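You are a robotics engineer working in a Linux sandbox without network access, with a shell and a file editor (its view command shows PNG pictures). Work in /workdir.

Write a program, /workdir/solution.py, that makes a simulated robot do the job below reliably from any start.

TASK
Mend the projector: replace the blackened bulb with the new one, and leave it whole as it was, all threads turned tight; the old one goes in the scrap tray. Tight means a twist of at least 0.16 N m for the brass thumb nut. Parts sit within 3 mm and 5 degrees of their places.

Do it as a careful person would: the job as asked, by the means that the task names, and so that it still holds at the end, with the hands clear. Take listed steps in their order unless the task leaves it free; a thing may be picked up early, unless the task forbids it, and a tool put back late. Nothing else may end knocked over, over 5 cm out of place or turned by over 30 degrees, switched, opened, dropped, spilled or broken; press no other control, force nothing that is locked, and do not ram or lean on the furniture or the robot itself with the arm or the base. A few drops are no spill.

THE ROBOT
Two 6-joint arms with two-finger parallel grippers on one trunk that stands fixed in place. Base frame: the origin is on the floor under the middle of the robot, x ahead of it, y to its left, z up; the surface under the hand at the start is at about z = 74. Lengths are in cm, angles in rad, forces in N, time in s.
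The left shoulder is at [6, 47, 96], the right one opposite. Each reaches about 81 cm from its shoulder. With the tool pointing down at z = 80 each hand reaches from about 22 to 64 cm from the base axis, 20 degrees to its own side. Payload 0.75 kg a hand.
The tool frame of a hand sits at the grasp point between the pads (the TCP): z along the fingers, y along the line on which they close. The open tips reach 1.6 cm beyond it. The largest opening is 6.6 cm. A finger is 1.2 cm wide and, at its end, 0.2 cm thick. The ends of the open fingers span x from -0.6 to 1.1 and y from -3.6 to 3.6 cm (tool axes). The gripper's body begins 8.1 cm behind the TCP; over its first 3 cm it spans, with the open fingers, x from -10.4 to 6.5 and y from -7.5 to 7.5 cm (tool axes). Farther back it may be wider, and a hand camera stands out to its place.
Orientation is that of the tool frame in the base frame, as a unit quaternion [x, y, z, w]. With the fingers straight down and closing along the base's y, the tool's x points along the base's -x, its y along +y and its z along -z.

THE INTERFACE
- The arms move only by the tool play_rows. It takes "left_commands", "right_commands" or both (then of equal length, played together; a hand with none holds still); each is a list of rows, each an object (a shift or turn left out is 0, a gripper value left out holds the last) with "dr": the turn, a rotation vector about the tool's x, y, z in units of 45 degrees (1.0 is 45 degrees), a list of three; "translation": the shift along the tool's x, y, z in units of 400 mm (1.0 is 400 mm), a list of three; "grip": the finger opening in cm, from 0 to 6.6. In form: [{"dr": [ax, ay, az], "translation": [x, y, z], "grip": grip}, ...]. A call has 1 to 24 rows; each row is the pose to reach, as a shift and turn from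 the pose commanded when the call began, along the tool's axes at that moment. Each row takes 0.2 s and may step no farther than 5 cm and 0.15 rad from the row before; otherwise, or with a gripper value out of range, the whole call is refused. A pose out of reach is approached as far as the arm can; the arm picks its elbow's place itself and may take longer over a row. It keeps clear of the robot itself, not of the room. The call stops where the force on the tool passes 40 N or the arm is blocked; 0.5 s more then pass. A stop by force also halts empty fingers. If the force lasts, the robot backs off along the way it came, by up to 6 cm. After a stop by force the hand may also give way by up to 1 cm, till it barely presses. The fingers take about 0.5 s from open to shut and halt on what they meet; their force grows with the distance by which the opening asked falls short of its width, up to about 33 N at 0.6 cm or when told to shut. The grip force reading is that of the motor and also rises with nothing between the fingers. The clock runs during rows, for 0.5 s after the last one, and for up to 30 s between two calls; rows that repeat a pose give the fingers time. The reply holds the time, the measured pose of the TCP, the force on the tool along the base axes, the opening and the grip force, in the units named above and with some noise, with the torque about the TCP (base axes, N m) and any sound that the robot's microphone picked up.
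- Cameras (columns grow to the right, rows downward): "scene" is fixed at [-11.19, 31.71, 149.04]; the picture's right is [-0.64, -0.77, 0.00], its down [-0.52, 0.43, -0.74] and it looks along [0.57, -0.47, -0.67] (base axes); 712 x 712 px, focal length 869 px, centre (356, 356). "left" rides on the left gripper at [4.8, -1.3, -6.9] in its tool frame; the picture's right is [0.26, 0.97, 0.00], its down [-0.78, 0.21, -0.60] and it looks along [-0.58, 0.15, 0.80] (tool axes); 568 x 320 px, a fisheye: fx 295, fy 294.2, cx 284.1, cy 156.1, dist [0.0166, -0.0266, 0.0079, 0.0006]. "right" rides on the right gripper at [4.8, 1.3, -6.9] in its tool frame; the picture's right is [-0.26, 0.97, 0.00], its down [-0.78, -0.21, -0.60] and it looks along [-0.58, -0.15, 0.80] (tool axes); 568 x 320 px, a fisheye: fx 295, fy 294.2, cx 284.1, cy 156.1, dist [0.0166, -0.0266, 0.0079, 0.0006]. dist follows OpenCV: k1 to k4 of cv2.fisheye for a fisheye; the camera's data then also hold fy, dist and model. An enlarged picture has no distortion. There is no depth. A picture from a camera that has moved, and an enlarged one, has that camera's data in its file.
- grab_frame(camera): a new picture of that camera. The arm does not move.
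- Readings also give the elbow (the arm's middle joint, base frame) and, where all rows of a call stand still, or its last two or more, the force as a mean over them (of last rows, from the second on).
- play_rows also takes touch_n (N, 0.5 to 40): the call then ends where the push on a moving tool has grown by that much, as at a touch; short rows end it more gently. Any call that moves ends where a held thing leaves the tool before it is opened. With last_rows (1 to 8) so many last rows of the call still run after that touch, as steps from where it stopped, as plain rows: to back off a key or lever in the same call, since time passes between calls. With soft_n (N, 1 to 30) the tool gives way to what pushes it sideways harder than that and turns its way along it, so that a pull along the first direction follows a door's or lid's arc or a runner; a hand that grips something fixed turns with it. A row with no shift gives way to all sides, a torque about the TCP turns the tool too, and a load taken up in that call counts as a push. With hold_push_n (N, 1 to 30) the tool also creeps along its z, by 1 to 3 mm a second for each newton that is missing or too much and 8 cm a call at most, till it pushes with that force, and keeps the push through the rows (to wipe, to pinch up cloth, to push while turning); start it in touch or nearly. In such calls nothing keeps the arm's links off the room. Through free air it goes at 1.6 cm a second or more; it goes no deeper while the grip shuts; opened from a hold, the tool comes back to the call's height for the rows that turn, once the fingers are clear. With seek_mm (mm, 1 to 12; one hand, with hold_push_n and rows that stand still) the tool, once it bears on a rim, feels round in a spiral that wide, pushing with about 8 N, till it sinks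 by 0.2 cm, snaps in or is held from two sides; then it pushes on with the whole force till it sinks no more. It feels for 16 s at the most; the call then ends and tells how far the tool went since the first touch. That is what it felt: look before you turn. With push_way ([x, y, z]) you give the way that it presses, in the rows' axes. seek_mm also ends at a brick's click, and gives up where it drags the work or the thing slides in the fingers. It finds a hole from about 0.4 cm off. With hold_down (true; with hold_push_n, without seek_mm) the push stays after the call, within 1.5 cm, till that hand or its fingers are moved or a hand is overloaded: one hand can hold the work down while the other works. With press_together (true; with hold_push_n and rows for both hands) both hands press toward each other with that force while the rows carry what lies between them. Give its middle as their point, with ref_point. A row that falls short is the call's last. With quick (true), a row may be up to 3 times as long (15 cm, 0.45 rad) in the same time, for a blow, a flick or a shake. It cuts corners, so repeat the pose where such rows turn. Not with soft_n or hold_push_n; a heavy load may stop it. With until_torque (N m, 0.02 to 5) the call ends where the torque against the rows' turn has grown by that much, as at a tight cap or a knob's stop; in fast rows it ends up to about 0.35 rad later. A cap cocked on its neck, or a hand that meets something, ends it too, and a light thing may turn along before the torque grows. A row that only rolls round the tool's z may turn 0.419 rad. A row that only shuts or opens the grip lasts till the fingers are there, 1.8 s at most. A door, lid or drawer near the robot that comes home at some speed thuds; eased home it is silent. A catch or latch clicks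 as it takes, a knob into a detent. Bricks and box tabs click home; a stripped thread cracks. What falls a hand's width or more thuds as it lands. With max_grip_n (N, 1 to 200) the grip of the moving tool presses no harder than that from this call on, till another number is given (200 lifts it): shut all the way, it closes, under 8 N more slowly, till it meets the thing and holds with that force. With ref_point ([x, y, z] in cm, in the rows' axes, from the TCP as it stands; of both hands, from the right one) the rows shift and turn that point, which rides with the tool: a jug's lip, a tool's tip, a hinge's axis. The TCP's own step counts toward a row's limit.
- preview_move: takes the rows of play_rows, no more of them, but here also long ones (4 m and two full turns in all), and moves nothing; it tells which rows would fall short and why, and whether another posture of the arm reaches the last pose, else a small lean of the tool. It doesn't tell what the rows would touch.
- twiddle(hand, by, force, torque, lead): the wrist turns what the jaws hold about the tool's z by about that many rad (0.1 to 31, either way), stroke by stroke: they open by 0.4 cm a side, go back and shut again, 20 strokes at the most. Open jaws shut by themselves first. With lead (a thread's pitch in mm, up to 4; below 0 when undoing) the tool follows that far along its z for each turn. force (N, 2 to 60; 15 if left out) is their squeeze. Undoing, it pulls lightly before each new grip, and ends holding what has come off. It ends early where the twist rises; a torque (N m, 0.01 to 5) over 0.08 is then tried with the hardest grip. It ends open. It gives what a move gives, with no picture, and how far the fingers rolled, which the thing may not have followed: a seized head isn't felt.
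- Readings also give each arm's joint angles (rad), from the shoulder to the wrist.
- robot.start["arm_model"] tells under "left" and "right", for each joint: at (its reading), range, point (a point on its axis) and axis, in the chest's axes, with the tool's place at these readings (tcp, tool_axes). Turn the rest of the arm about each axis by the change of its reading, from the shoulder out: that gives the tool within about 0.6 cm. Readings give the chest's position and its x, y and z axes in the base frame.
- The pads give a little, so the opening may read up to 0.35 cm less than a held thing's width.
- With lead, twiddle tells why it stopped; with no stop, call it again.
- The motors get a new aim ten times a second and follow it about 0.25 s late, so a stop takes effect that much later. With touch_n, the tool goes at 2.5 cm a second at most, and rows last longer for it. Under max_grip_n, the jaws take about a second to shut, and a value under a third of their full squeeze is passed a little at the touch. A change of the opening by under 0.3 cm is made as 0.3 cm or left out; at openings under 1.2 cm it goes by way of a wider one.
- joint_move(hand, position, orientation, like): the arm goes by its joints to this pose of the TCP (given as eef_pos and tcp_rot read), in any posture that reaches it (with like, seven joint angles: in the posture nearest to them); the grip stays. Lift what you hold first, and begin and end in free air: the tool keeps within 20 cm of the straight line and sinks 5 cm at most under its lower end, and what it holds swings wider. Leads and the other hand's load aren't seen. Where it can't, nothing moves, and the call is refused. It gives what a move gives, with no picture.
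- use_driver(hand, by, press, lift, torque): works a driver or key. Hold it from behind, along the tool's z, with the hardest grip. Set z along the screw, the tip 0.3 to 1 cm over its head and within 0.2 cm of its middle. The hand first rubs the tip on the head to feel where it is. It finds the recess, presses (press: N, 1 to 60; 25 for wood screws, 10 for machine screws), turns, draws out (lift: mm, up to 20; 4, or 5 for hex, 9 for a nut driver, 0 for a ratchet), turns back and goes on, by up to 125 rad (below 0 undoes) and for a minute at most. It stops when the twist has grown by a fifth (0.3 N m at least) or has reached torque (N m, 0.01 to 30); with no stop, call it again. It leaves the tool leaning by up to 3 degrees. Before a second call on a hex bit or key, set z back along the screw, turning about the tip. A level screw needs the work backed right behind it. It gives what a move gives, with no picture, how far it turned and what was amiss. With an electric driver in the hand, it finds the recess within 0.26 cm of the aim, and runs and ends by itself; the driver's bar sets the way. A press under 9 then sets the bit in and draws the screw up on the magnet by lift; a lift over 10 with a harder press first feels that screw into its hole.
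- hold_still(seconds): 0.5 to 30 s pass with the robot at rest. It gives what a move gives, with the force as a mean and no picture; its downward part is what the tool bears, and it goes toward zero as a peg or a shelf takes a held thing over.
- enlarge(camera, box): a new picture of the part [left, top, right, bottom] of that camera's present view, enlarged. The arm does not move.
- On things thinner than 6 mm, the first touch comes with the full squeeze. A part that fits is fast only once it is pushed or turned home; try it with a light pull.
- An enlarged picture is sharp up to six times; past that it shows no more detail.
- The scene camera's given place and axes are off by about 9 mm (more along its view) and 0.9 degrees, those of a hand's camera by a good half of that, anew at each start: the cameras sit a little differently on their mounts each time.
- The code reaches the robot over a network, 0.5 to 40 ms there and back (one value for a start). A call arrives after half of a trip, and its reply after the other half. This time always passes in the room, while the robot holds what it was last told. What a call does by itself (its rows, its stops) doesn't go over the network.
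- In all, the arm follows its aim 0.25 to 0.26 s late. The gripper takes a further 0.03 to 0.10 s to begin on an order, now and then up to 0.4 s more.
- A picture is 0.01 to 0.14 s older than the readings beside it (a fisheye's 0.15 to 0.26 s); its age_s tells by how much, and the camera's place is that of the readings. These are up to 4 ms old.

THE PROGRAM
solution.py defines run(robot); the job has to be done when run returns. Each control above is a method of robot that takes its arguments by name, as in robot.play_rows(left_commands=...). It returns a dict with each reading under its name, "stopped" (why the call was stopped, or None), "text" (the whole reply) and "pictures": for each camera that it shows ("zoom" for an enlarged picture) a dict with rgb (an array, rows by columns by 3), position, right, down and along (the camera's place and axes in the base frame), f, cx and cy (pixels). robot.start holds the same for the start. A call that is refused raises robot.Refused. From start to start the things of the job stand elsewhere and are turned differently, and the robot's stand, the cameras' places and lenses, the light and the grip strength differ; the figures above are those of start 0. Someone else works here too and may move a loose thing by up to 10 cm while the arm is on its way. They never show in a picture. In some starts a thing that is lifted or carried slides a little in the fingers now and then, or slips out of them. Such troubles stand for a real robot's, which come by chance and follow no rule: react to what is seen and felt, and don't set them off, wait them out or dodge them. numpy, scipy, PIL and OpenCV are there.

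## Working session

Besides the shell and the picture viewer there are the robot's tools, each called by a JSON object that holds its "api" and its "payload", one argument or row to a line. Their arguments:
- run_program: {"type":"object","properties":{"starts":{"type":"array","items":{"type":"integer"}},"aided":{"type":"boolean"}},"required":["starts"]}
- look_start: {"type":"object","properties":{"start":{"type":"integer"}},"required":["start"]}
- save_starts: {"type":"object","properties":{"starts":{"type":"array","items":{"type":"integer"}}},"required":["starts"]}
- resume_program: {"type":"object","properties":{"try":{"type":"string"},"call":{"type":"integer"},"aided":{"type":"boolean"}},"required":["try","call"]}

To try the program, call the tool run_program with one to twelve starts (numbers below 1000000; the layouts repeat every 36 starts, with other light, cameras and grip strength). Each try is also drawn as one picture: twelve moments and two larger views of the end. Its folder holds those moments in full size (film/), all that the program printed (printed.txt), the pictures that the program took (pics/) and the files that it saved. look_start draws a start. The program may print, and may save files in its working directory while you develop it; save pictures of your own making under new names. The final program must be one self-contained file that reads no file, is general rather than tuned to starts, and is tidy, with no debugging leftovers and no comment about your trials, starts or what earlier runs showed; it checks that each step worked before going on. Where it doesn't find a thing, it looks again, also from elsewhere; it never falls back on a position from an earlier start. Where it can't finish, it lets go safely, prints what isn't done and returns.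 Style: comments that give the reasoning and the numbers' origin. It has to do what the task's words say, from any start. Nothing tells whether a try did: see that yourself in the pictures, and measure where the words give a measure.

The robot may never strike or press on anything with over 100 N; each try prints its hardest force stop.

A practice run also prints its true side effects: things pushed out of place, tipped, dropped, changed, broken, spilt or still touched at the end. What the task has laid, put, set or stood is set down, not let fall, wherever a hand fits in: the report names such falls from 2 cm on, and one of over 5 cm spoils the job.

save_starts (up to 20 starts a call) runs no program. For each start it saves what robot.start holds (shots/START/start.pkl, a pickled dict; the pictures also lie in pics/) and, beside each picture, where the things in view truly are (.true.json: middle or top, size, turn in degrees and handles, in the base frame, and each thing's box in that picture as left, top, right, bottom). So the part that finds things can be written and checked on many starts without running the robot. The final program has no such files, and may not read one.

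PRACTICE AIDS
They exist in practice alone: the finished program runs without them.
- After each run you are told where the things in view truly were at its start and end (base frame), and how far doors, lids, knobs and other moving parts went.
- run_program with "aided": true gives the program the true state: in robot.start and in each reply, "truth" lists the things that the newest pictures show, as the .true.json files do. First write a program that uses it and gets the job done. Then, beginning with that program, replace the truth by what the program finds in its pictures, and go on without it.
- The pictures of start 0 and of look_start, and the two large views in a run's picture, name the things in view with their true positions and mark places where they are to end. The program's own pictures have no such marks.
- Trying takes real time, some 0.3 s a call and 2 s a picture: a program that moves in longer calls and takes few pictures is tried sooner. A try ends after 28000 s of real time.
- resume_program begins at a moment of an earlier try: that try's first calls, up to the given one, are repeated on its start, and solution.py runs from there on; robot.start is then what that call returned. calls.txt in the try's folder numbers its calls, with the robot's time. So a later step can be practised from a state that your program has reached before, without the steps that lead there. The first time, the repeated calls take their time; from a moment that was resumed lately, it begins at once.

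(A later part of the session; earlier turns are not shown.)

```bash
cd /workdir; wc -l src/*.py; cat src/a_geo.py
```

```text
  351 src/a_geo.py
  413 src/b_arm.py
  136 src/c_things.py
  307 src/d_room.py
  235 src/e_job.py
  294 src/f_job.py
   10 src/mk.py
  104 src/z_dev.py
 1850 total
"""Changes the bulb of a slide projector.

Steps: unscrew the thumb nut; set nut, cover and heat glass aside; pull the blackened bulb while
the other hand holds the projector down, and lay it in the tray; stand the new bulb in the socket
and press it till it clicks; put glass and cover back; turn the nut tight.

The joints' readings are off by degrees, so each arm is first calibrated against the cover's
louvres, and each thing is located by the hand's own camera just before the hand acts on it.
All poses are 4 x 4 matrices in cm. The world frame has its origin on the floor under the
projector's stud, y toward the lens and z up, as the projector stood at the beginning.
The things' dimensions were measured in calibrated pictures of them.
"""

import itertools
from collections import namedtuple

import cv2
import numpy as np
from scipy.optimize import least_squares
from scipy.spatial.distance import cdist
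from scipy.spatial.transform import Rotation

DEG = np.pi / 180
EX, EY, EZ = np.eye(3)


class Trouble(Exception):
    """A step did not work."""


# ------------------------------------------------------------------ geometry

def pose(rot=None, pos=(0, 0, 0)):
    T = np.eye(4)
    if rot is not None:
        T[:3, :3] = rot
    T[:3, 3] = pos
    return T


def shift(x=0.0, y=0.0, z=0.0):
    return pose(None, (x, y, z))


def turn(vec):
    return cv2.Rodrigues(np.asarray(vec, float))[0]


def yawed(angle, pos=(0, 0, 0)):
    return pose(turn(EZ * angle), pos)


def inv(T):
    return pose(T[:3, :3].T, -T[:3, :3].T @ T[:3, 3])


def rotvec(R):
    return Rotation.from_matrix(R).as_rotvec()


def unit(v):
    v = np.asarray(v, float)
    return v / (np.linalg.norm(v, axis=-1, keepdims=True) + 1e-12)


def apply(T, points):
    return np.asarray(points, float) @ T[:3, :3].T + T[:3, 3]


def nearest_rotation(M):
    u, _, vt = np.linalg.svd(M)
    return u @ vt


def nudge(T, x):
    """T turned by x[:3] about its own origin and shifted by x[3:], in the outer axes."""
    return pose(turn(x[:3]) @ T[:3, :3], T[:3, 3] + x[3:])


def between(A, B):
    """The nudge that takes A to B."""
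    return np.r_[rotvec(B[:3, :3] @ A[:3, :3].T), B[:3, 3] - A[:3, 3]]


def angle_between(u, v):
    return np.arccos(np.clip(unit(u) @ unit(v), -1, 1))


def angle_about(axis, u, v):
    """The turn about an axis that takes u toward v."""
    return np.arctan2(np.linalg.det([axis, u, v]), u @ v - (u @ axis) * (v @ axis))


def heading(v):
    return np.arctan2(v[1], v[0])


def tool_down(yaw=0.0, lean=0.0):
    """Fingers down; the camera looks toward the compass angle yaw. A positive lean swings
    the wrist that way too, so that the camera, which then is on top, looks more steeply down."""
    return turn(EZ * yaw) @ np.diag([-1.0, 1.0, -1.0]) @ turn(EY * lean)


def tipped(toward, angle):
    """The turn that tips an upright thing's top toward a compass angle."""
    return turn(np.array([-np.sin(toward), np.cos(toward), 0]) * angle)


def box(x0, x1, y0, y1, z0, z1):
    return shift((x0 + x1) / 2, (y0 + y1) / 2, (z0 + z1) / 2), ((x1 - x0) / 2, (y1 - y0) / 2, (z1 - z0) / 2), False


def cylinder(radius, z0, z1, y=0.0):
    return shift(0, y, (z0 + z1) / 2), (radius, radius, (z1 - z0) / 2), True


def placed(T, parts):
    return [(T @ at, half, is_round) for at, half, is_round in parts]


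def fill(part, step):
    """Points on the faces of a box or cylinder, about step cm apart."""
    at, half, is_round = part
    grid = np.stack(np.meshgrid(*(np.linspace(-1, 1, int(2 * h / step) + 2) for h in half)), -1).reshape(-1, 3)
    grid = grid[np.abs(grid).max(1) > 0.99]
    if is_round:
        grid[:, :2] = unit(grid[:, :2]) * np.abs(grid[:, :2]).max(1, keepdims=True)
    return apply(at, grid * half)


class Solids:
    """Boxes and cylinders, for distances and lines of sight."""

    def __init__(self, parts):
        inverses = np.array([inv(at) for at, _, _ in parts])
        self.rot, self.pos = inverses[:, :3, :3].reshape(-1, 3).T, inverses[:, :3, 3].ravel()
        self.half = np.array([half for _, half, _ in parts], float)
        self.round = np.array([is_round for _, _, is_round in parts])

    def distance(self, points):
        """From each point to the nearest solid; negative inside."""
        x, y, z = np.abs(points @ self.rot + self.pos).reshape(len(points), -1, 3).transpose(2, 0, 1)
        x, y = np.where(self.round, np.hypot(x, y), x) - self.half[:, 0], np.where(self.round, -1e3, y - self.half[:, 1])
        z = z - self.half[:, 2]
        outside = np.sqrt(np.maximum(x, 0) ** 2 + np.maximum(y, 0) ** 2 + np.maximum(z, 0) ** 2)
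        return (outside + np.minimum(np.maximum(np.maximum(x, y), z), 0)).min(1)

    def hide(self, points, eye):
        """Which points have a solid between them and the eye."""
        if len(points) == 0:
            return np.zeros(0, bool)
        steps = np.minimum(np.geomspace(0.4, 18, 26), np.linalg.norm(eye - points, axis=1, keepdims=True))
        rays = points[:, None] + unit(eye - points)[:, None] * steps[..., None]
        return (self.distance(rays.reshape(-1, 3)).reshape(len(points), -1) < -0.08).any(1)


# ------------------------------------------------------------------ pictures

class View:
    """One picture with its lens model; T is the camera's pose (x right, y down, z along)."""

    def __init__(self, pic):
        self.f = np.array([pic["f"], pic.get("fy", pic["f"])], float)
        self.c = np.array([pic["cx"], pic["cy"]], float) - 0.5
        self.k = np.array(pic["dist"], float) if pic.get("model") == "fisheye" else None
        axes = np.column_stack([pic["right"], pic["down"], pic["along"]])
        self.T = pose(nearest_rotation(axes), pic["position"])
        self.mask = np.zeros(pic["rgb"].shape[:2], bool)
        # Enlarged pictures show the models' own faults too, so their pixels count for less.
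        self.scale = max(1.0, self.f[0] / 300) ** 0.6
        # Logarithms make an edge as strong in shadow as in light; 12 keeps the grain of black down.
        self.log = cv2.GaussianBlur(np.log(np.asarray(pic["rgb"], np.float32) + 12), (0, 0), 0.8 * self.scale)

    def _bend(self, t):
        t2 = np.minimum(t * t, 2.0)
        return 1 + t2 * (self.k[0] + t2 * (self.k[1] + t2 * (self.k[2] + t2 * self.k[3])))

    def project(self, points, T=None):
        T = self.T if T is None else T
        Q = (np.asarray(points, float) - T[:3, 3]) @ T[:3, :3]
        if self.k is None:
            return Q[..., :2] / np.maximum(Q[..., 2:], 1e-2) * self.f + self.c
        r = np.sqrt(Q[..., :1] ** 2 + Q[..., 1:2] ** 2) + 1e-9
        t = np.arctan2(r, Q[..., 2:])
        return Q[..., :2] * (t * self._bend(t) / r) * self.f + self.c

    def shows(self, uv):
        h, w = self.mask.shape
        u, v = uv[..., 0], uv[..., 1]
        inside = (u > 3) & (u < w - 4) & (v > 3) & (v < h - 4)
        return inside & ~self.mask[np.clip(v + 0.5, 0, h - 1).astype(int), np.clip(u + 0.5, 0, w - 1).astype(int)]

    def colour(self, uv, how=cv2.INTER_LINEAR):
        """The logarithms of red, green and blue at a table of pixels."""
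        uv = np.clip(uv, -1e4, 1e4).astype(np.float32)
        return cv2.remap(self.log, uv[..., 0], uv[..., 1], how, borderMode=cv2.BORDER_REPLICATE)


# An edge model is a table of samples: point, tangent, a way across the edge, and a tint. The tint
# weighs the three colours so that their sum rises along that way; ANY stands for any change at all.
LIGHT = np.array([1, 1, 1]) / 3
WARM = np.array([0.7, 0, -0.7])
YELLOW = np.array([0, 0.8, -0.8])
GREEN = np.array([-0.6, 1, -0.4])
RED = np.array([0.8, -1, 0.2])
ANY = np.zeros(3)


def samples(points, tangents, ways, tint):
    return np.hstack(np.broadcast_arrays(points, tangents, ways, tint)).astype(float)


def line(a, b, step, way, tint, trim=0.15):
    a, b = np.array(a, float), np.array(b, float)
    length = np.linalg.norm(b - a) - 2 * trim
    n = max(1, int(length / step))
    t = trim + (np.arange(n) + 0.5) / n * length
    return samples(a + t[:, None] * unit(b - a), unit(b - a), way, tint)


def circle(radius, z, tint, step=0.3, axial=0.0):
    """A circle about the z axis; the tint rises outward, and along z by axial."""
    a = np.linspace(0, 2 * np.pi, max(12, int(2 * np.pi * radius / step)), endpoint=False)
    out = np.stack([np.cos(a), np.sin(a), 0 * a], 1)
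    return samples(out * radius + EZ * z, out[:, [1, 0, 2]] * [-1, 1, 0], out + EZ * axial, tint)


def facing(edges, eye):
    """Which samples on a cylinder about the z axis lie on its side toward the eye."""
    return ((eye - edges[:, :3])[:, :2] * edges[:, :2]).sum(1) > 0


def flanks(radius, z0, z1, eye, tint, step=0.3):
    """The two straight outlines of a cylinder about the z axis; the tint rises outward."""
    if np.hypot(*eye[:2]) < 1.1 * radius:
        return np.zeros((0, 12))
    angles = heading(eye) + np.array([-1, 1]) * np.arccos(radius / np.hypot(*eye[:2]))
    outs = np.stack([np.cos(angles), np.sin(angles), np.zeros(2)], 1)
    return np.vstack([line(out * radius + EZ * z0, out * radius + EZ * z1, step, out, tint, 0.08) for out in outs])


def rim(radius, z, side, eye, tint, step=0.3):
    """The part of a cylinder's upper (side 1) or lower (-1) rim that is its outline."""
    edges = circle(radius, z, tint, step, side)
    return edges[facing(edges, eye) != (side * (eye[2] - z) > 0)]


def cylinder_outline(radius, z0, z1, eye, tint, step=0.3):
    return np.vstack([rim(radius, z1, 1, eye, tint, step), rim(radius, z0, -1, eye, tint, step),
                      flanks(radius, z0, z1, eye, tint, step)])


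def box_outline(x0, x1, y0, y1, z0, z1, eye, tint, step, bevel=0.0, trim=0.3):
    """The outline of a box seen from above: the top's edge, which may be rounded, at its far
    sides and the foot's at its near sides. The tint rises outward."""
    corners = np.array([(x0, y0, 0), (x1, y0, 0), (x1, y1, 0), (x0, y1, 0)], float)
    parts = []
    for a, b, out in zip(corners, np.roll(corners, -1, 0), (-EY, EX, EY, -EX)):
        if (eye - a) @ out > 0:
            parts.append(line(a + EZ * z0, b + EZ * z0, step, out - EZ, tint, trim))
            continue
        centre = EZ * z1 - bevel * (out + EZ)
        sight = eye - a - centre
        normal = unit(out * sight[2] - EZ * (sight @ out))
        parts.append(line(a + centre + bevel * normal, b + centre + bevel * normal, step, normal, tint, trim))
    return np.vstack(parts)


def moved(T, edges):
    R = T[:3, :3].T
    return np.hstack([apply(T, edges[:, :3]), edges[:, 3:6] @ R, edges[:, 6:9] @ R, edges[:, 9:]])


def contrast(view, edges, eye, moves, gap):
    """For each of the shifts, how well the edges show in the picture, from -1 to 1. The colours
    are compared gap cm to either side, so a match holds within about that distance."""
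    if len(edges) == 0:
        return np.zeros(len(moves))
    across = unit(np.cross(edges[:, 3:6], eye[:3, 3] - edges[:, :3]))
    across *= np.sign((across * edges[:, 6:9]).sum(1, keepdims=True)) * gap
    # Seen at a slant, a level gap looks narrower.
    across *= np.clip(np.abs((unit(across) * unit(edges[:, 6:9])).sum(1, keepdims=True)), 0.6, 1)
    high, low = (view.project(edges[:, :3] + s * across + moves[:, None], eye) for s in (1, -1))
    change = view.colour(high) - view.colour(low)
    rise = np.where(edges[:, 9:].any(1), (change * edges[:, 9:]).sum(2), 0.6 * np.abs(change).mean(2) - 0.03)
    return (np.tanh(rise / 0.15) * (view.shows(high) & view.shows(low))).mean(1)


def find_edges(view, edges, eye, reach):
    """Looks across each sample, up to reach pixels either way, for the picture's edge.
    Gives the edge points, the search directions, which were found and which were in view."""
    P = edges[:, :3]
    u = view.project(P, eye)
    t = unit(view.project(P + 0.02 * edges[:, 3:6], eye) - u)
    n = np.stack([-t[:, 1], t[:, 0]], 1)
    n *= np.where(((view.project(P + 0.02 * edges[:, 6:9], eye) - u) * n).sum(1, keepdims=True) < 0, -1, 1)
    n, t = n * view.scale, t * view.scale
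    k = np.arange(-reach - 1, reach + 1.01, 0.5)
    across = u[:, None] + k[None, :, None] * n[:, None]
    values = sum(view.colour(across + s * t[:, None], cv2.INTER_CUBIC) for s in (-1.2, 0, 1.2)) / 3
    slope, k = values[:, 2:] - values[:, :-2], k[1:-1]
    tint = edges[:, None, 9:]
    S = np.where(tint.any(2), (slope * tint).sum(2), np.sqrt((slope ** 2).mean(2)))
    peak = (S[:, 1:-1] >= S[:, 2:]) & (S[:, 1:-1] > S[:, :-2])
    score = np.where(peak, np.minimum(S[:, 1:-1], 0.25) * np.exp(-0.6 * (k[1:-1] / reach) ** 2), 0)
    i, j = np.arange(len(P)), score.argmax(1) + 1
    a, b, c = S[i, j - 1], S[i, j], S[i, j + 1]
    offset = k[j] + 0.25 * (a - c) / np.minimum(a - 2 * b + c, -1e-9)
    shown = view.shows(u)
    # The cameras' grain gives slopes of up to about 0.02 a pixel.
    return u + offset[:, None] * n, n / view.scale ** 2, shown & (score.max(1) > 0) & (b > 0.025), shown


class Fit:
    """A fitted pose T, the count of samples that lie on an edge and that were in view, and
    what the pictures alone say about a nudge of T: a mean and its covariance."""

    def __init__(self, T, good=0, shown=0, mean=np.zeros(6), cov=np.eye(6) * 1e3):
        self.T, self.good, self.shown, self.mean, self.cov = T, good, shown, mean, cov
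        self.share = good / max(shown, 1)


def fit_pose(sights, start, sigma, reaches, tolerance=0.9):
    """Fits one pose to the edges in pictures. sights(T) lists (view, edges, eye_of): the samples
    to use near T, and a function that gives the camera's pose in their frame. The prior is start
    with the spread sigma of a nudge; each round looks as far for edges as the next of the reaches."""
    prior = np.diag(np.asarray(sigma, float) ** -2)
    T = start
    for reach in reaches:
        found, shown = [], 0
        for view, edges, eye_of in sights(T):
            if len(edges):
                m, n, ok, seen = find_edges(view, edges, eye_of(T), reach)
                found.append((view, edges[ok, :3], m[ok], n[ok], eye_of))
                shown += int(seen.sum())
        if sum(len(f[1]) for f in found) < 8:
            return Fit(start, 0, shown)

        def misses(X):
            return np.concatenate([((v.project(P, eye_of(X)) - m) * n).sum(1) for v, P, m, n, eye_of in found])

        for step in range(5):
            r = misses(T)
            J = np.stack([misses(nudge(T, e * 1e-4)) - r for e in np.eye(6)], 1) / 1e-4
            spread = max(0.5 * tolerance, reach * 0.45 * 0.75 ** step)
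            w = 1 / (1 + (r / spread) ** 2) ** 2 / max(spread, tolerance) ** 2
            H, g = (J * w[:, None]).T @ J, (J * w[:, None]).T @ r
            x = -np.linalg.solve(H + prior, g + prior @ between(start, T))
            T = nudge(T, x)
    cov = np.linalg.inv(H + np.diag([4.0] * 3 + [0.01] * 3))
    return Fit(T, int((np.abs(misses(T)) < tolerance).sum()), shown, -cov @ (g + H @ x), cov)
```

```bash
cd /workdir; cat src/b_arm.py
```

```text
# ------------------------------------------------------------------ the arms

JOINTS = [0, 1, 3, 4, 5, 6]  # the third of the seven readings is a fixed joint
# Friction lets a joint rest this far (rad) either side of its aim; the shoulder's band lies
# off centre because of gravity. These are first guesses, relearnt at every move in free air.
PLAY = np.array([0.002, 0.011, 0.007, 0.003, 0.004, 0.004])
DROOP = np.array([0.0, -0.008, 0.002, 0.002, -0.002, 0.0])
STIFFNESS = np.array([43, 265, 227, 10.4, 37, 10.4]) * 100  # N cm/rad: torque reading against lag
STRAIGHT_ELBOW = 0.5  # the elbow reads 0.2 when straight; this keeps it bent by 17 degrees
STRAIGHT_WRIST = 0.3
WRIST = np.array([0, 0, -20.0])  # where the last three axes meet, in the tool frame
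# The fingers' inner faces recede, so they grip with their tips, which span x from -0.07 to 0.93.
PAD = np.array([0.43, 0, 1.5])
OPEN = 6.6


def finger_edges(width):
    """The outline of both fingers in the tool frame, triangulated from pictures at several openings."""
    parts = []
    for s in (-1, 1):
        y = width / 2 - 0.009
        near, far = (0.928, s * y, 1.6), (-0.071, s * y, 1.59)
        parts += [line(near, far, 0.1, EZ, LIGHT, 0.1),
                  line(far, (-1.637, s * (y + 0.436), -2.91), 0.22, -EX, LIGHT),
                  line((0.928, s * (y + 0.165), 1.6), (1.433, s * (y + 1.282), -0.9), 0.13, (1, s, 0.5), LIGHT, 0.1)]
    return np.vstack(parts)


def finger_points():
    """Points on the +y finger, from cross-sections: z, the span in x, and that in y from the tip's inner edge."""
    sections = np.array([(1.6, -0.07, 0.93, 0, 0.2), (-0.9, -0.95, 1.45, 0.25, 1.3), (-2.6, -1.55, 2.2, 0.3, 2.2),
                         (-4.0, -2.1, 3.1, 0.4, 3.4), (-7.5, -3.0, 3.1, 0.4, 4.2)])
    points = []
    for z in (1.6, 1.1, 0.6, 0, -0.9, -1.8, -2.6, -4, -5.2, -6.4, -7.5):
        x0, x1, y0, y1 = (np.interp(-z, -sections[:, 0], column) for column in sections[:, 1:].T)
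        points += [(x, y, z) for x in np.linspace(x0, x1, 3) for y in (y0, y1)]
    return np.array(points)


def finger_pair(width):
    finger = FINGER + (0, width / 2, 0)
    return np.vstack([finger, finger * (1, -1, 1)])


FINGER = finger_points()
# Balls round the rail, the motor and the bracket that stands out to -x.
BODY_BALL = 1.8
BODY = np.vstack([fill(part, 2.2) for part in (box(-2.2, 2.2, -5.4, 5.4, -9.1, -8.9), box(-2.2, 2.2, -1.5, 1.5, -15, -11.5),
                                               box(-9.4, -5, -1.2, 1.2, -12.9, -10.6))])


class Arm:
    """One arm, addressed by the true pose of its tool in the world frame.

    The joints' zeros are off by up to 6 degrees and the camera sits up to 1 cm off its given
    place, so both are measured: the camera against its own fingers, the joints against the cover.
    """

    def __init__(self, link, side):
        self.link, self.side = link, side
        start = link.robot.start
        model = start["arm_model"][side]
        chest = np.array([0, 0, round(start["chest position"][2])])
        self.q0 = np.array(model["at"])[JOINTS]
        self.limits = np.array(model["range"])[JOINTS] + [0.1, -0.1]
        self.limits[2, 0], self.limits[4, 0] = STRAIGHT_ELBOW, STRAIGHT_WRIST
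        self.points = np.array(model["point"])[JOINTS] + chest
        self.axes = unit(np.array(model["axis"])[JOINTS])
        self.tool0 = pose(nearest_rotation(np.array(model["tool_axes"]).T), np.array(model["tcp"]) + chest)
        # The tool's z is the last joint's axis; rounding in the model must not make a roll wobble.
        self.clockwise = np.sign(self.axes[5] @ self.tool0[:3, 2])  # the reading's way that tightens a nut
        self.axes[5], self.points[5] = self.tool0[:3, 2] * self.clockwise, self.tool0[:3, 3]
        self.lens = View(start["pictures"][side])
        self.mount = inv(self.tool0) @ self.lens.T  # the camera in the tool frame
        self.mount_prior = (self.mount, np.diag([0.01] * 3 + [0.6] * 3) ** 2)
        self.mount_measured = False
        self.faults = np.zeros(9)  # six joint zeros, and the sag of shoulder, elbow and wrist
        self.base_prior = self.base = np.eye(4)  # the base frame in the world frame
        self.sightings = []
        self.read()
        self.aim = self.q.copy()  # the joints as last commanded
        self.band = np.stack([-PLAY, PLAY]) + DROOP  # aim minus reading at which a joint starts to move

    # Kinematics as the readings tell it.

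    def chain(self, q):
        """The tool's pose, and the joints' axes and points, in the base frame."""
        M, axes, points = np.eye(4), [], []
        for axis, point, angle in zip(self.axes, self.points, q - self.q0):
            axes.append(M[:3, :3] @ axis)
            points.append(M[:3, :3] @ point + M[:3, 3])
            R = turn(axis * angle)
            M = M @ pose(R, point - R @ point)
        return M @ self.tool0, np.array(axes), np.array(points)

    def read(self):
        """The joints read in steps of 1.5 mrad; the finer tool position sharpens them."""
        r = self.link.reading
        q = np.array(r[self.side + "_joint angles"])[JOINTS]
        read = pose(Rotation.from_quat(r[self.side + "_tcp_rot"]).as_matrix(), r[self.side + "_eef_pos"])
        T, axes, points = self.chain(q)
        w = np.array([1 / 0.001] * 3 + [1 / 0.012] * 3)
        J = np.vstack([axes.T, np.cross(axes, T[:3, 3] - points).T]) * w[:, None]
        self.q = q + np.linalg.solve(J.T @ J + np.eye(6) / 0.0006 ** 2, J.T @ (w * between(T, read)))
        self.width = r[self.side + "_gripper_width"]
        self.force = np.array(r[self.side + "_contact_force"])
        self.torque = np.array(r[self.side + "_wrist_torque"])

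    # Kinematics as it truly is.

    def errors(self, q, faults=None):
        """True joint angles minus readings."""
        faults = self.faults if faults is None else faults
        # Gravity's moments on shoulder, elbow and wrist, as shares of those of a stretched arm.
        forearm = q[1] + q[2] - np.pi / 2
        hand = np.cos(forearm) * np.cos(q[4]) - np.sin(forearm) * np.sin(q[4]) * np.cos(q[3])
        wrist = np.cos(forearm) * np.cos(q[4]) * np.cos(q[3]) - np.sin(forearm) * np.sin(q[4])
        shoulder = 0.5 * (np.sin(q[1]) + np.cos(forearm)) + 0.1 * hand
        return faults[:6] + [0, faults[6] * shoulder, faults[7] * (np.cos(forearm) + 0.2 * hand), 0, faults[8] * wrist, 0]

    def true(self, q):
        return self.base @ self.chain(q + self.errors(q))[0]

    @property
    def T(self):
        return self.true(self.q)

    @property
    def shoulder(self):
        return apply(self.base, self.points[1])

    def jacobian(self, q, point=(0, 0, 0)):
        """The turn of the tool and the shift of a point of it for each joint, in the world's axes."""
        T, axes, points = self.chain(q + self.errors(q))
        R = self.base[:3, :3]
        return np.vstack([R @ axes.T, R @ np.cross(axes, apply(T, point) - points).T])

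    def solve(self, T, q):
        """The readings near q at which the tool truly is at T, or None."""
        q = q.copy()
        w = np.array([20.0] * 3 + [1.0] * 3)
        for _ in range(40):
            e = between(self.true(q), T) * w
            size = np.linalg.norm(e)
            if size < 2e-3:
                return q
            J = self.jacobian(q) * w[:, None]
            step = np.linalg.solve(J.T @ J + np.eye(6) * (0.01 + 0.3 * size), J.T @ e)
            q += step * min(1, 0.5 / (np.abs(step).max() + 1e-12))
            q[2] = max(q[2], 0.3)
        return None

    def posture(self, T):
        """The readings for T in closed form, with the elbow up and each joint clear of its limits, or None."""
        T = inv(self.base) @ T
        shoulder, elbow, wrist = self.points[1], self.points[2], self.points[4]
        upper, fore, reach = elbow - shoulder, wrist - elbow, apply(T, WRIST) - shoulder
        a, b, c = np.linalg.norm([upper, fore, reach], axis=1)
        if not 20 < c < a + b:
            return None
        bend = np.arccos((c * c - a * a - b * b) / (2 * a * b))
        rise = np.arcsin(reach[2] / c) + np.arctan2(b * np.sin(bend), a + b * np.cos(bend))
        ahead = unit((wrist - shoulder) * [1, 1, 0])
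        q = self.q0 + [angle_about(self.axes[0], ahead, reach), np.arctan2(upper[2], upper @ ahead) - rise,
                       bend - angle_between(upper, fore), 0, 0, 0]
        _, _, points = self.chain(q)
        q[4] = angle_between(points[4] - points[2], T[:3, 2])
        for joint, column in ((3, 2), (5, 0)):
            now, axes, _ = self.chain(q)
            q[joint] += angle_about(axes[joint], now[:3, column], T[:3, column])
        q = (q - self.errors(q) + np.pi) % (2 * np.pi) - np.pi
        return q if self.slack(q) > 0 else None

    def slack(self, q):
        """How far the joints are from their limits."""
        return min((q - self.limits[:, 0]).min(), (self.limits[:, 1] - q).min())

    def balls(self, q, width):
        """Centres and radii of balls that cover the arm and the hand, and the tool's pose."""
        T, _, points = self.chain(q + self.errors(q))
        T, points = self.base @ T, apply(self.base, points)
        hand = apply(T, np.vstack([finger_pair(width), BODY, self.mount[:3, 3] + (0.5, 0, -0.8), WRIST * 0.85]))
        links = np.vstack([np.linspace(points[1], points[2], 7), np.linspace(points[2], points[4], 9)])
        radii = np.r_[np.zeros(2 * len(FINGER)), np.full(len(BODY), BODY_BALL), 2.2, 3.8, np.full(len(links), 4.2)]
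        return np.vstack([hand, links]), radii, T

    # Calibration.

    def measure_mount(self):
        """Places the camera in the tool frame from the fingers' outlines at two openings."""
        pictures = []
        for opening in (3.5, OPEN):
            self.grip(opening)
            pictures.append((View(self.link.call("grab_frame", camera=self.side)["pictures"][self.side]), finger_edges(self.width)))
        # A coarse search comes first: 1 cm on the mount is 30 pixels at the fingertips.
        grid = np.arange(-1.2, 1.21, 0.08)
        moves = np.array(list(itertools.product(grid, grid, np.arange(-1.2, 1.21, 0.3)))) @ self.mount[:3, :3].T
        score = sum(contrast(view, edges[::2], self.mount, -moves, 0.09) for view, edges in pictures)
        sigma = np.array([0.6 * DEG] * 3 + [0.8] * 3)
        fit = fit_pose(lambda _: [(view, edges, lambda X: X) for view, edges in pictures],
                       shift(*moves[score.argmax()]) @ self.mount, sigma, (6, 4, 2.5, 2), 0.7)
        if fit.share < 0.55:
            return False
        information = np.linalg.inv(fit.cov + np.diag([0.15 * DEG] * 3 + [0.01] * 3) ** 2)
        self.mount, self.mount_measured = fit.T, True
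        self.mount_prior = (fit.T, np.linalg.inv(information + np.diag(sigma ** -2)))
        return True

    def learn(self, camera):
        """Refits the arm's faults and its place in the world to the camera poses fitted so far."""
        if not self.sightings:
            self.base_prior = self.base = shift(*(camera.T - self.T @ self.mount)[:2, 3]) @ self.base
        base = self.base_prior
        # Backlash, which the model leaves out, moves the camera by about 0.2 degrees and 0.8 mm.
        cov = camera.cov + np.diag([0.2 * DEG] * 3 + [0.08] * 3) ** 2
        self.sightings.append((self.q.copy(), camera, np.linalg.cholesky(np.linalg.inv(cov)).T))
        mount0, mount_cov = self.mount_prior
        mount_root = np.linalg.cholesky(np.linalg.inv(mount_cov)).T
        spread = np.r_[np.array([1.5, 2, 2, 4, 3, 4]) * DEG, 0.02, 0.02, 0.01, np.array([0.4, 0.4, 4]) * DEG, 3, 3, 0.7]

        def unpack(x):
            return x[:9], pose(turn(x[9:12]), x[12:15]) @ base, nudge(mount0, x[15:])

        def misses(x):
            faults, frame, mount = unpack(x)
            r = [root @ (between(fit.T, frame @ self.chain(q + self.errors(q, faults))[0] @ mount) - fit.mean)
                 for q, fit, root in self.sightings]
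            return np.concatenate(r + [x[:15] / spread, mount_root @ x[15:]])

        D = self.base @ inv(base)
        x = np.r_[self.faults, rotvec(D[:3, :3]), D[:3, 3], between(mount0, self.mount)]
        scale = np.r_[spread, [0.01] * 3, [0.3] * 3]
        for loss in ("linear", "soft_l1"):
            x = least_squares(misses, x, loss=loss, f_scale=2.0, x_scale=scale, max_nfev=5).x
        self.faults, self.base, self.mount = unpack(x)

    # Pictures.

    def look(self):
        """A picture with the camera's true pose, the fingers masked."""
        view = View(self.link.call("grab_frame", camera=self.side)["pictures"][self.side])
        view.T, view.mask = self.T @ self.mount, self.finger_mask()
        return view

    def finger_mask(self):
        mask = np.zeros(self.lens.mask.shape, np.uint8)
        for s in (-1, 1):
            uv = self.lens.project((FINGER[FINGER[:, 2] > -6.5] + (0, self.width / 2, 0)) * (1, s, 1), self.mount)
            # A fisheye bends straight edges, so the finger is drawn slice by slice.
            for first in range(0, len(uv) - 6, 6):
                cv2.fillConvexPoly(mask, cv2.convexHull(np.clip(uv[first:first + 12], -3000, 3000).astype(np.int32)), 1)
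        return cv2.dilate(mask, np.ones((7, 7), np.uint8)) > 0

    # Motion.

    def play(self, aims, grip=None, **options):
        """Sends joint aims as rows, adding rows where a step would pass the limits of 5 cm and
        0.15 rad (0.419 for a plain roll). Gives the reason of a stop, or None."""
        steps, last = [], self.aim
        for aim in aims:
            d = between(self.chain(last)[0], self.chain(aim)[0])
            most = 0.4 if np.abs(aim - last)[:5].max() < 1e-9 else 0.14
            n = int(max(np.linalg.norm(d[:3]) / most, np.linalg.norm(d[3:]) / 4.6)) + 1
            steps += [last + (aim - last) * (i + 1) / n for i in range(n)]
            last = aim
        for batch in np.array_split(np.array(steps), (len(steps) + 23) // 24):
            origin = inv(self.chain(self.aim)[0])
            rows = [{"translation": (D[:3, 3] / 40).tolist(), "dr": (rotvec(D[:3, :3]) / (np.pi / 4)).tolist()}
                    for D in (origin @ self.chain(aim)[0] for aim in batch)]
            if grip is not None:
                rows[0]["grip"] = float(grip)
            stopped = self.link.call("play_rows", **{self.side + "_commands": rows}, **options)["stopped"]
            # After a stop the robot takes its measured pose as the new aim.
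            self.aim = self.q.copy() if stopped else batch[-1].copy()
            if stopped:
                return stopped
        return None

    def follow(self, postures, free=True, **options):
        """Drives the readings through the postures, each aim leading by the joint's friction band.
        In free air, the lead that is left at the end tells where the band really lies."""
        middle, half = self.band.mean(0), 0.5 * (self.band[1] - self.band[0])
        # A joint left at the edge of its band creeps on, so those that are to rest are eased off.
        lead = np.clip(self.aim - self.q, middle - 0.5 * half, middle + 0.5 * half)
        way, last, aims = np.zeros(6), self.q.copy(), []
        for q in postures:
            moves = np.abs(q - last) > 0.0006
            way, last = np.where(moves, np.sign(q - last), way), np.where(moves, q, last)
            lead = np.where(way == 0, lead, middle + way * half)
            aims.append(q + lead)
        stopped = self.play(aims, **options)
        if stopped and "until_torque" not in options:
            raise Trouble(f"the {self.side} arm was {stopped}")
        if free:
            for j in np.flatnonzero(way):
                lag, edge, s = self.aim[j] - self.q[j], int(way[j] > 0), way[j]
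                self.band[1 - edge, j] = lag - s * np.clip(s * (lag - self.band[1 - edge, j]), 0.8 * PLAY[j], 3 * PLAY[j])
                self.band[edge, j] = lag
            # A band far off its usual place means that the aim is not where it is thought to be.
            off = self.band.mean(0) - DROOP
            off -= np.clip(off, -0.012, 0.012)
            self.band, self.aim = self.band - off, self.aim - off
        return stopped

    def rows(self, corners):
        """Postures along straight pieces in joint space, easing in and out, at most 3 cm and
        0.13 rad apart. Gives them and the way gone at each, in cm."""
        dense = np.vstack([np.linspace(a, b, 8, endpoint=False) for a, b in zip(corners, corners[1:])] + [corners[-1]])
        poses = [self.chain(q)[0] for q in dense]
        steps = np.array([between(A, B) for A, B in zip(poses, poses[1:])])
        sizes = np.maximum.reduce([np.linalg.norm(steps[:, 3:], axis=1), np.linalg.norm(steps[:, :3], axis=1) * 3 / 0.13,
                                   np.abs(np.diff(dense, axis=0)).max(1) * 3 / 0.16])
        marks = np.r_[0, np.cumsum(sizes + 1e-6)]
        count = np.arange(int(marks[-1] / 3) + 6)
        speeds = np.minimum(np.minimum(count + 1, 0.6 * (len(count) - count)), 3.5)
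        gone = np.cumsum(speeds) / speeds.sum() * marks[-1]
        return np.column_stack([np.interp(gone, marks, column) for column in dense.T]), gone

    def move(self, T, speed=5.0, free=True, **options):
        """Goes along a straight line to T, easing in and out, at about speed cm/s."""
        q, T0 = self.q, self.T
        d = between(T0, T)
        n = int(max(np.linalg.norm(d[3:]) / (0.2 * speed), np.linalg.norm(d[:3]) / 0.06)) + 1
        n += 2 * (n > 1)
        postures = []
        for t in np.arange(1, n + 1) / n:
            q = self.solve(nudge(T0, d * (0.4 * t + 0.6 * t * t * (3 - 2 * t))), q)
            if q is None or self.slack(q) < -0.085:
                raise Trouble(f"the {self.side} arm cannot reach {np.round(T[:3, 3], 1)}")
            postures.append(q)
        self.follow(postures, free, **options)

    def settle(self, T, point=PAD, across=0.05, tries=5):
        """Brings a point of the tool to its place at T in small steps. The big joints stick and
        slip by about 3 mrad, so the wrist takes up what is left, at the cost of a slight tilt."""
        scale = np.array([0.7 * DEG] * 3 + [across, across, 0.15])
        for _ in range(tries):
            e = np.r_[between(self.T, T)[:3], apply(T, point) - apply(self.T, point)] / scale
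            if max(np.linalg.norm(e[:3]), np.hypot(*e[3:5]), abs(e[5])) < 1:
                return
            J, options = self.jacobian(self.q, point) / scale[:, None], []
            for moving in itertools.product((0, 1), repeat=3):
                A = J * (moving + (1, 1, 1))
                step = np.linalg.solve(A.T @ A + np.eye(6) / 0.03 ** 2, A.T @ e)
                options.append((np.sum((J @ step - e) ** 2) + 0.2 * sum(moving), step))
            step = min(options, key=lambda option: option[0])[1]
            self.follow([self.q + 0.5 * step, self.q + step])

    def advance(self, T, step=0.3):
        """Goes straight to T in short steps, and stops at a touch. Gives how far it stayed short."""
        start = self.T
        d = between(start, T)
        length, way = np.linalg.norm(d[3:]), unit(d[3:])
        # Friction shifts the force reading by several newtons, but stays the same on the way down.
        unloaded = max(self.force[2], 1.5)
        for t in np.linspace(0, 1, int(length / step) + 2)[1:]:
            self.move(nudge(start, d * t), 5 * step, False)
            short = (T[:3, 3] - self.T[:3, 3]) @ way
            if self.force[2] > unloaded + 4.5 or short > (1 - t) * length + 0.45:
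                break
        return short

    def push(self, force, point=PAD):
        """Makes a point of the tool push upward with about that force (N; below 0 downward). Each joint's
        aim leads by its share of the load, so that the soft arm does not push sideways as well."""
        lead = self.jacobian(self.q, point)[5] * force / STIFFNESS
        half = 0.5 * (self.band[1] - self.band[0])
        aim = self.q + self.band.mean(0) + lead + np.clip(lead, -half, half)
        stopped = self.play([self.aim + (aim - self.aim) * t for t in (0.33, 0.67, 1, 1)])
        if stopped:
            raise Trouble(f"the {self.side} arm was {stopped}")

    def roll(self, reading):
        """Turns only the last joint, to the given reading."""
        self.play([np.r_[self.aim[:5], reading]])

    def spin(self, reading, step=0.135, **options):
        """Turns the last joint to the given reading while the wrist keeps the pads' middle,
        which lies off that joint's axis, in its place."""
        q, place, postures = self.q.copy(), apply(self.T, PAD), []
        for angle in np.linspace(q[5], reading, int(abs(reading - q[5]) / step) + 2)[1:]:
            q = np.r_[q[:5], angle]
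            q[3:5] += np.linalg.solve(self.jacobian(q, PAD)[3:5, 3:5], (place - apply(self.true(q), PAD))[:2])
            postures.append(q)
        return self.follow(postures, False, **options)

    def grip(self, width, force=None):
        """Sets the opening, or shuts with at most force N. Gives the opening reached."""
        options = {} if force is None else {"max_grip_n": float(force)}
        if self.link.call("play_rows", **{self.side + "_commands": [{"grip": float(width)}] * 2}, **options)["stopped"]:
            self.aim = self.q.copy()
        return self.width


class Link:
    """Passes calls to the robot, keeps the arms' readings fresh and collects what is heard."""

    def __init__(self, robot):
        self.robot, self.reading, self.arms, self.heard = robot, robot.start, [], ""

    def call(self, name, **arguments):
        try:
            reply = getattr(self.robot, name)(**arguments)
        except self.robot.Refused as refusal:
            raise Trouble(f"{name} was refused: {refusal}")
        self.heard += "".join(text for text in reply["text"].splitlines() if text.startswith("heard"))
        if "left_joint angles" in reply:
            self.reading = reply
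            for arm in self.arms:
                arm.read()
        return reply
```

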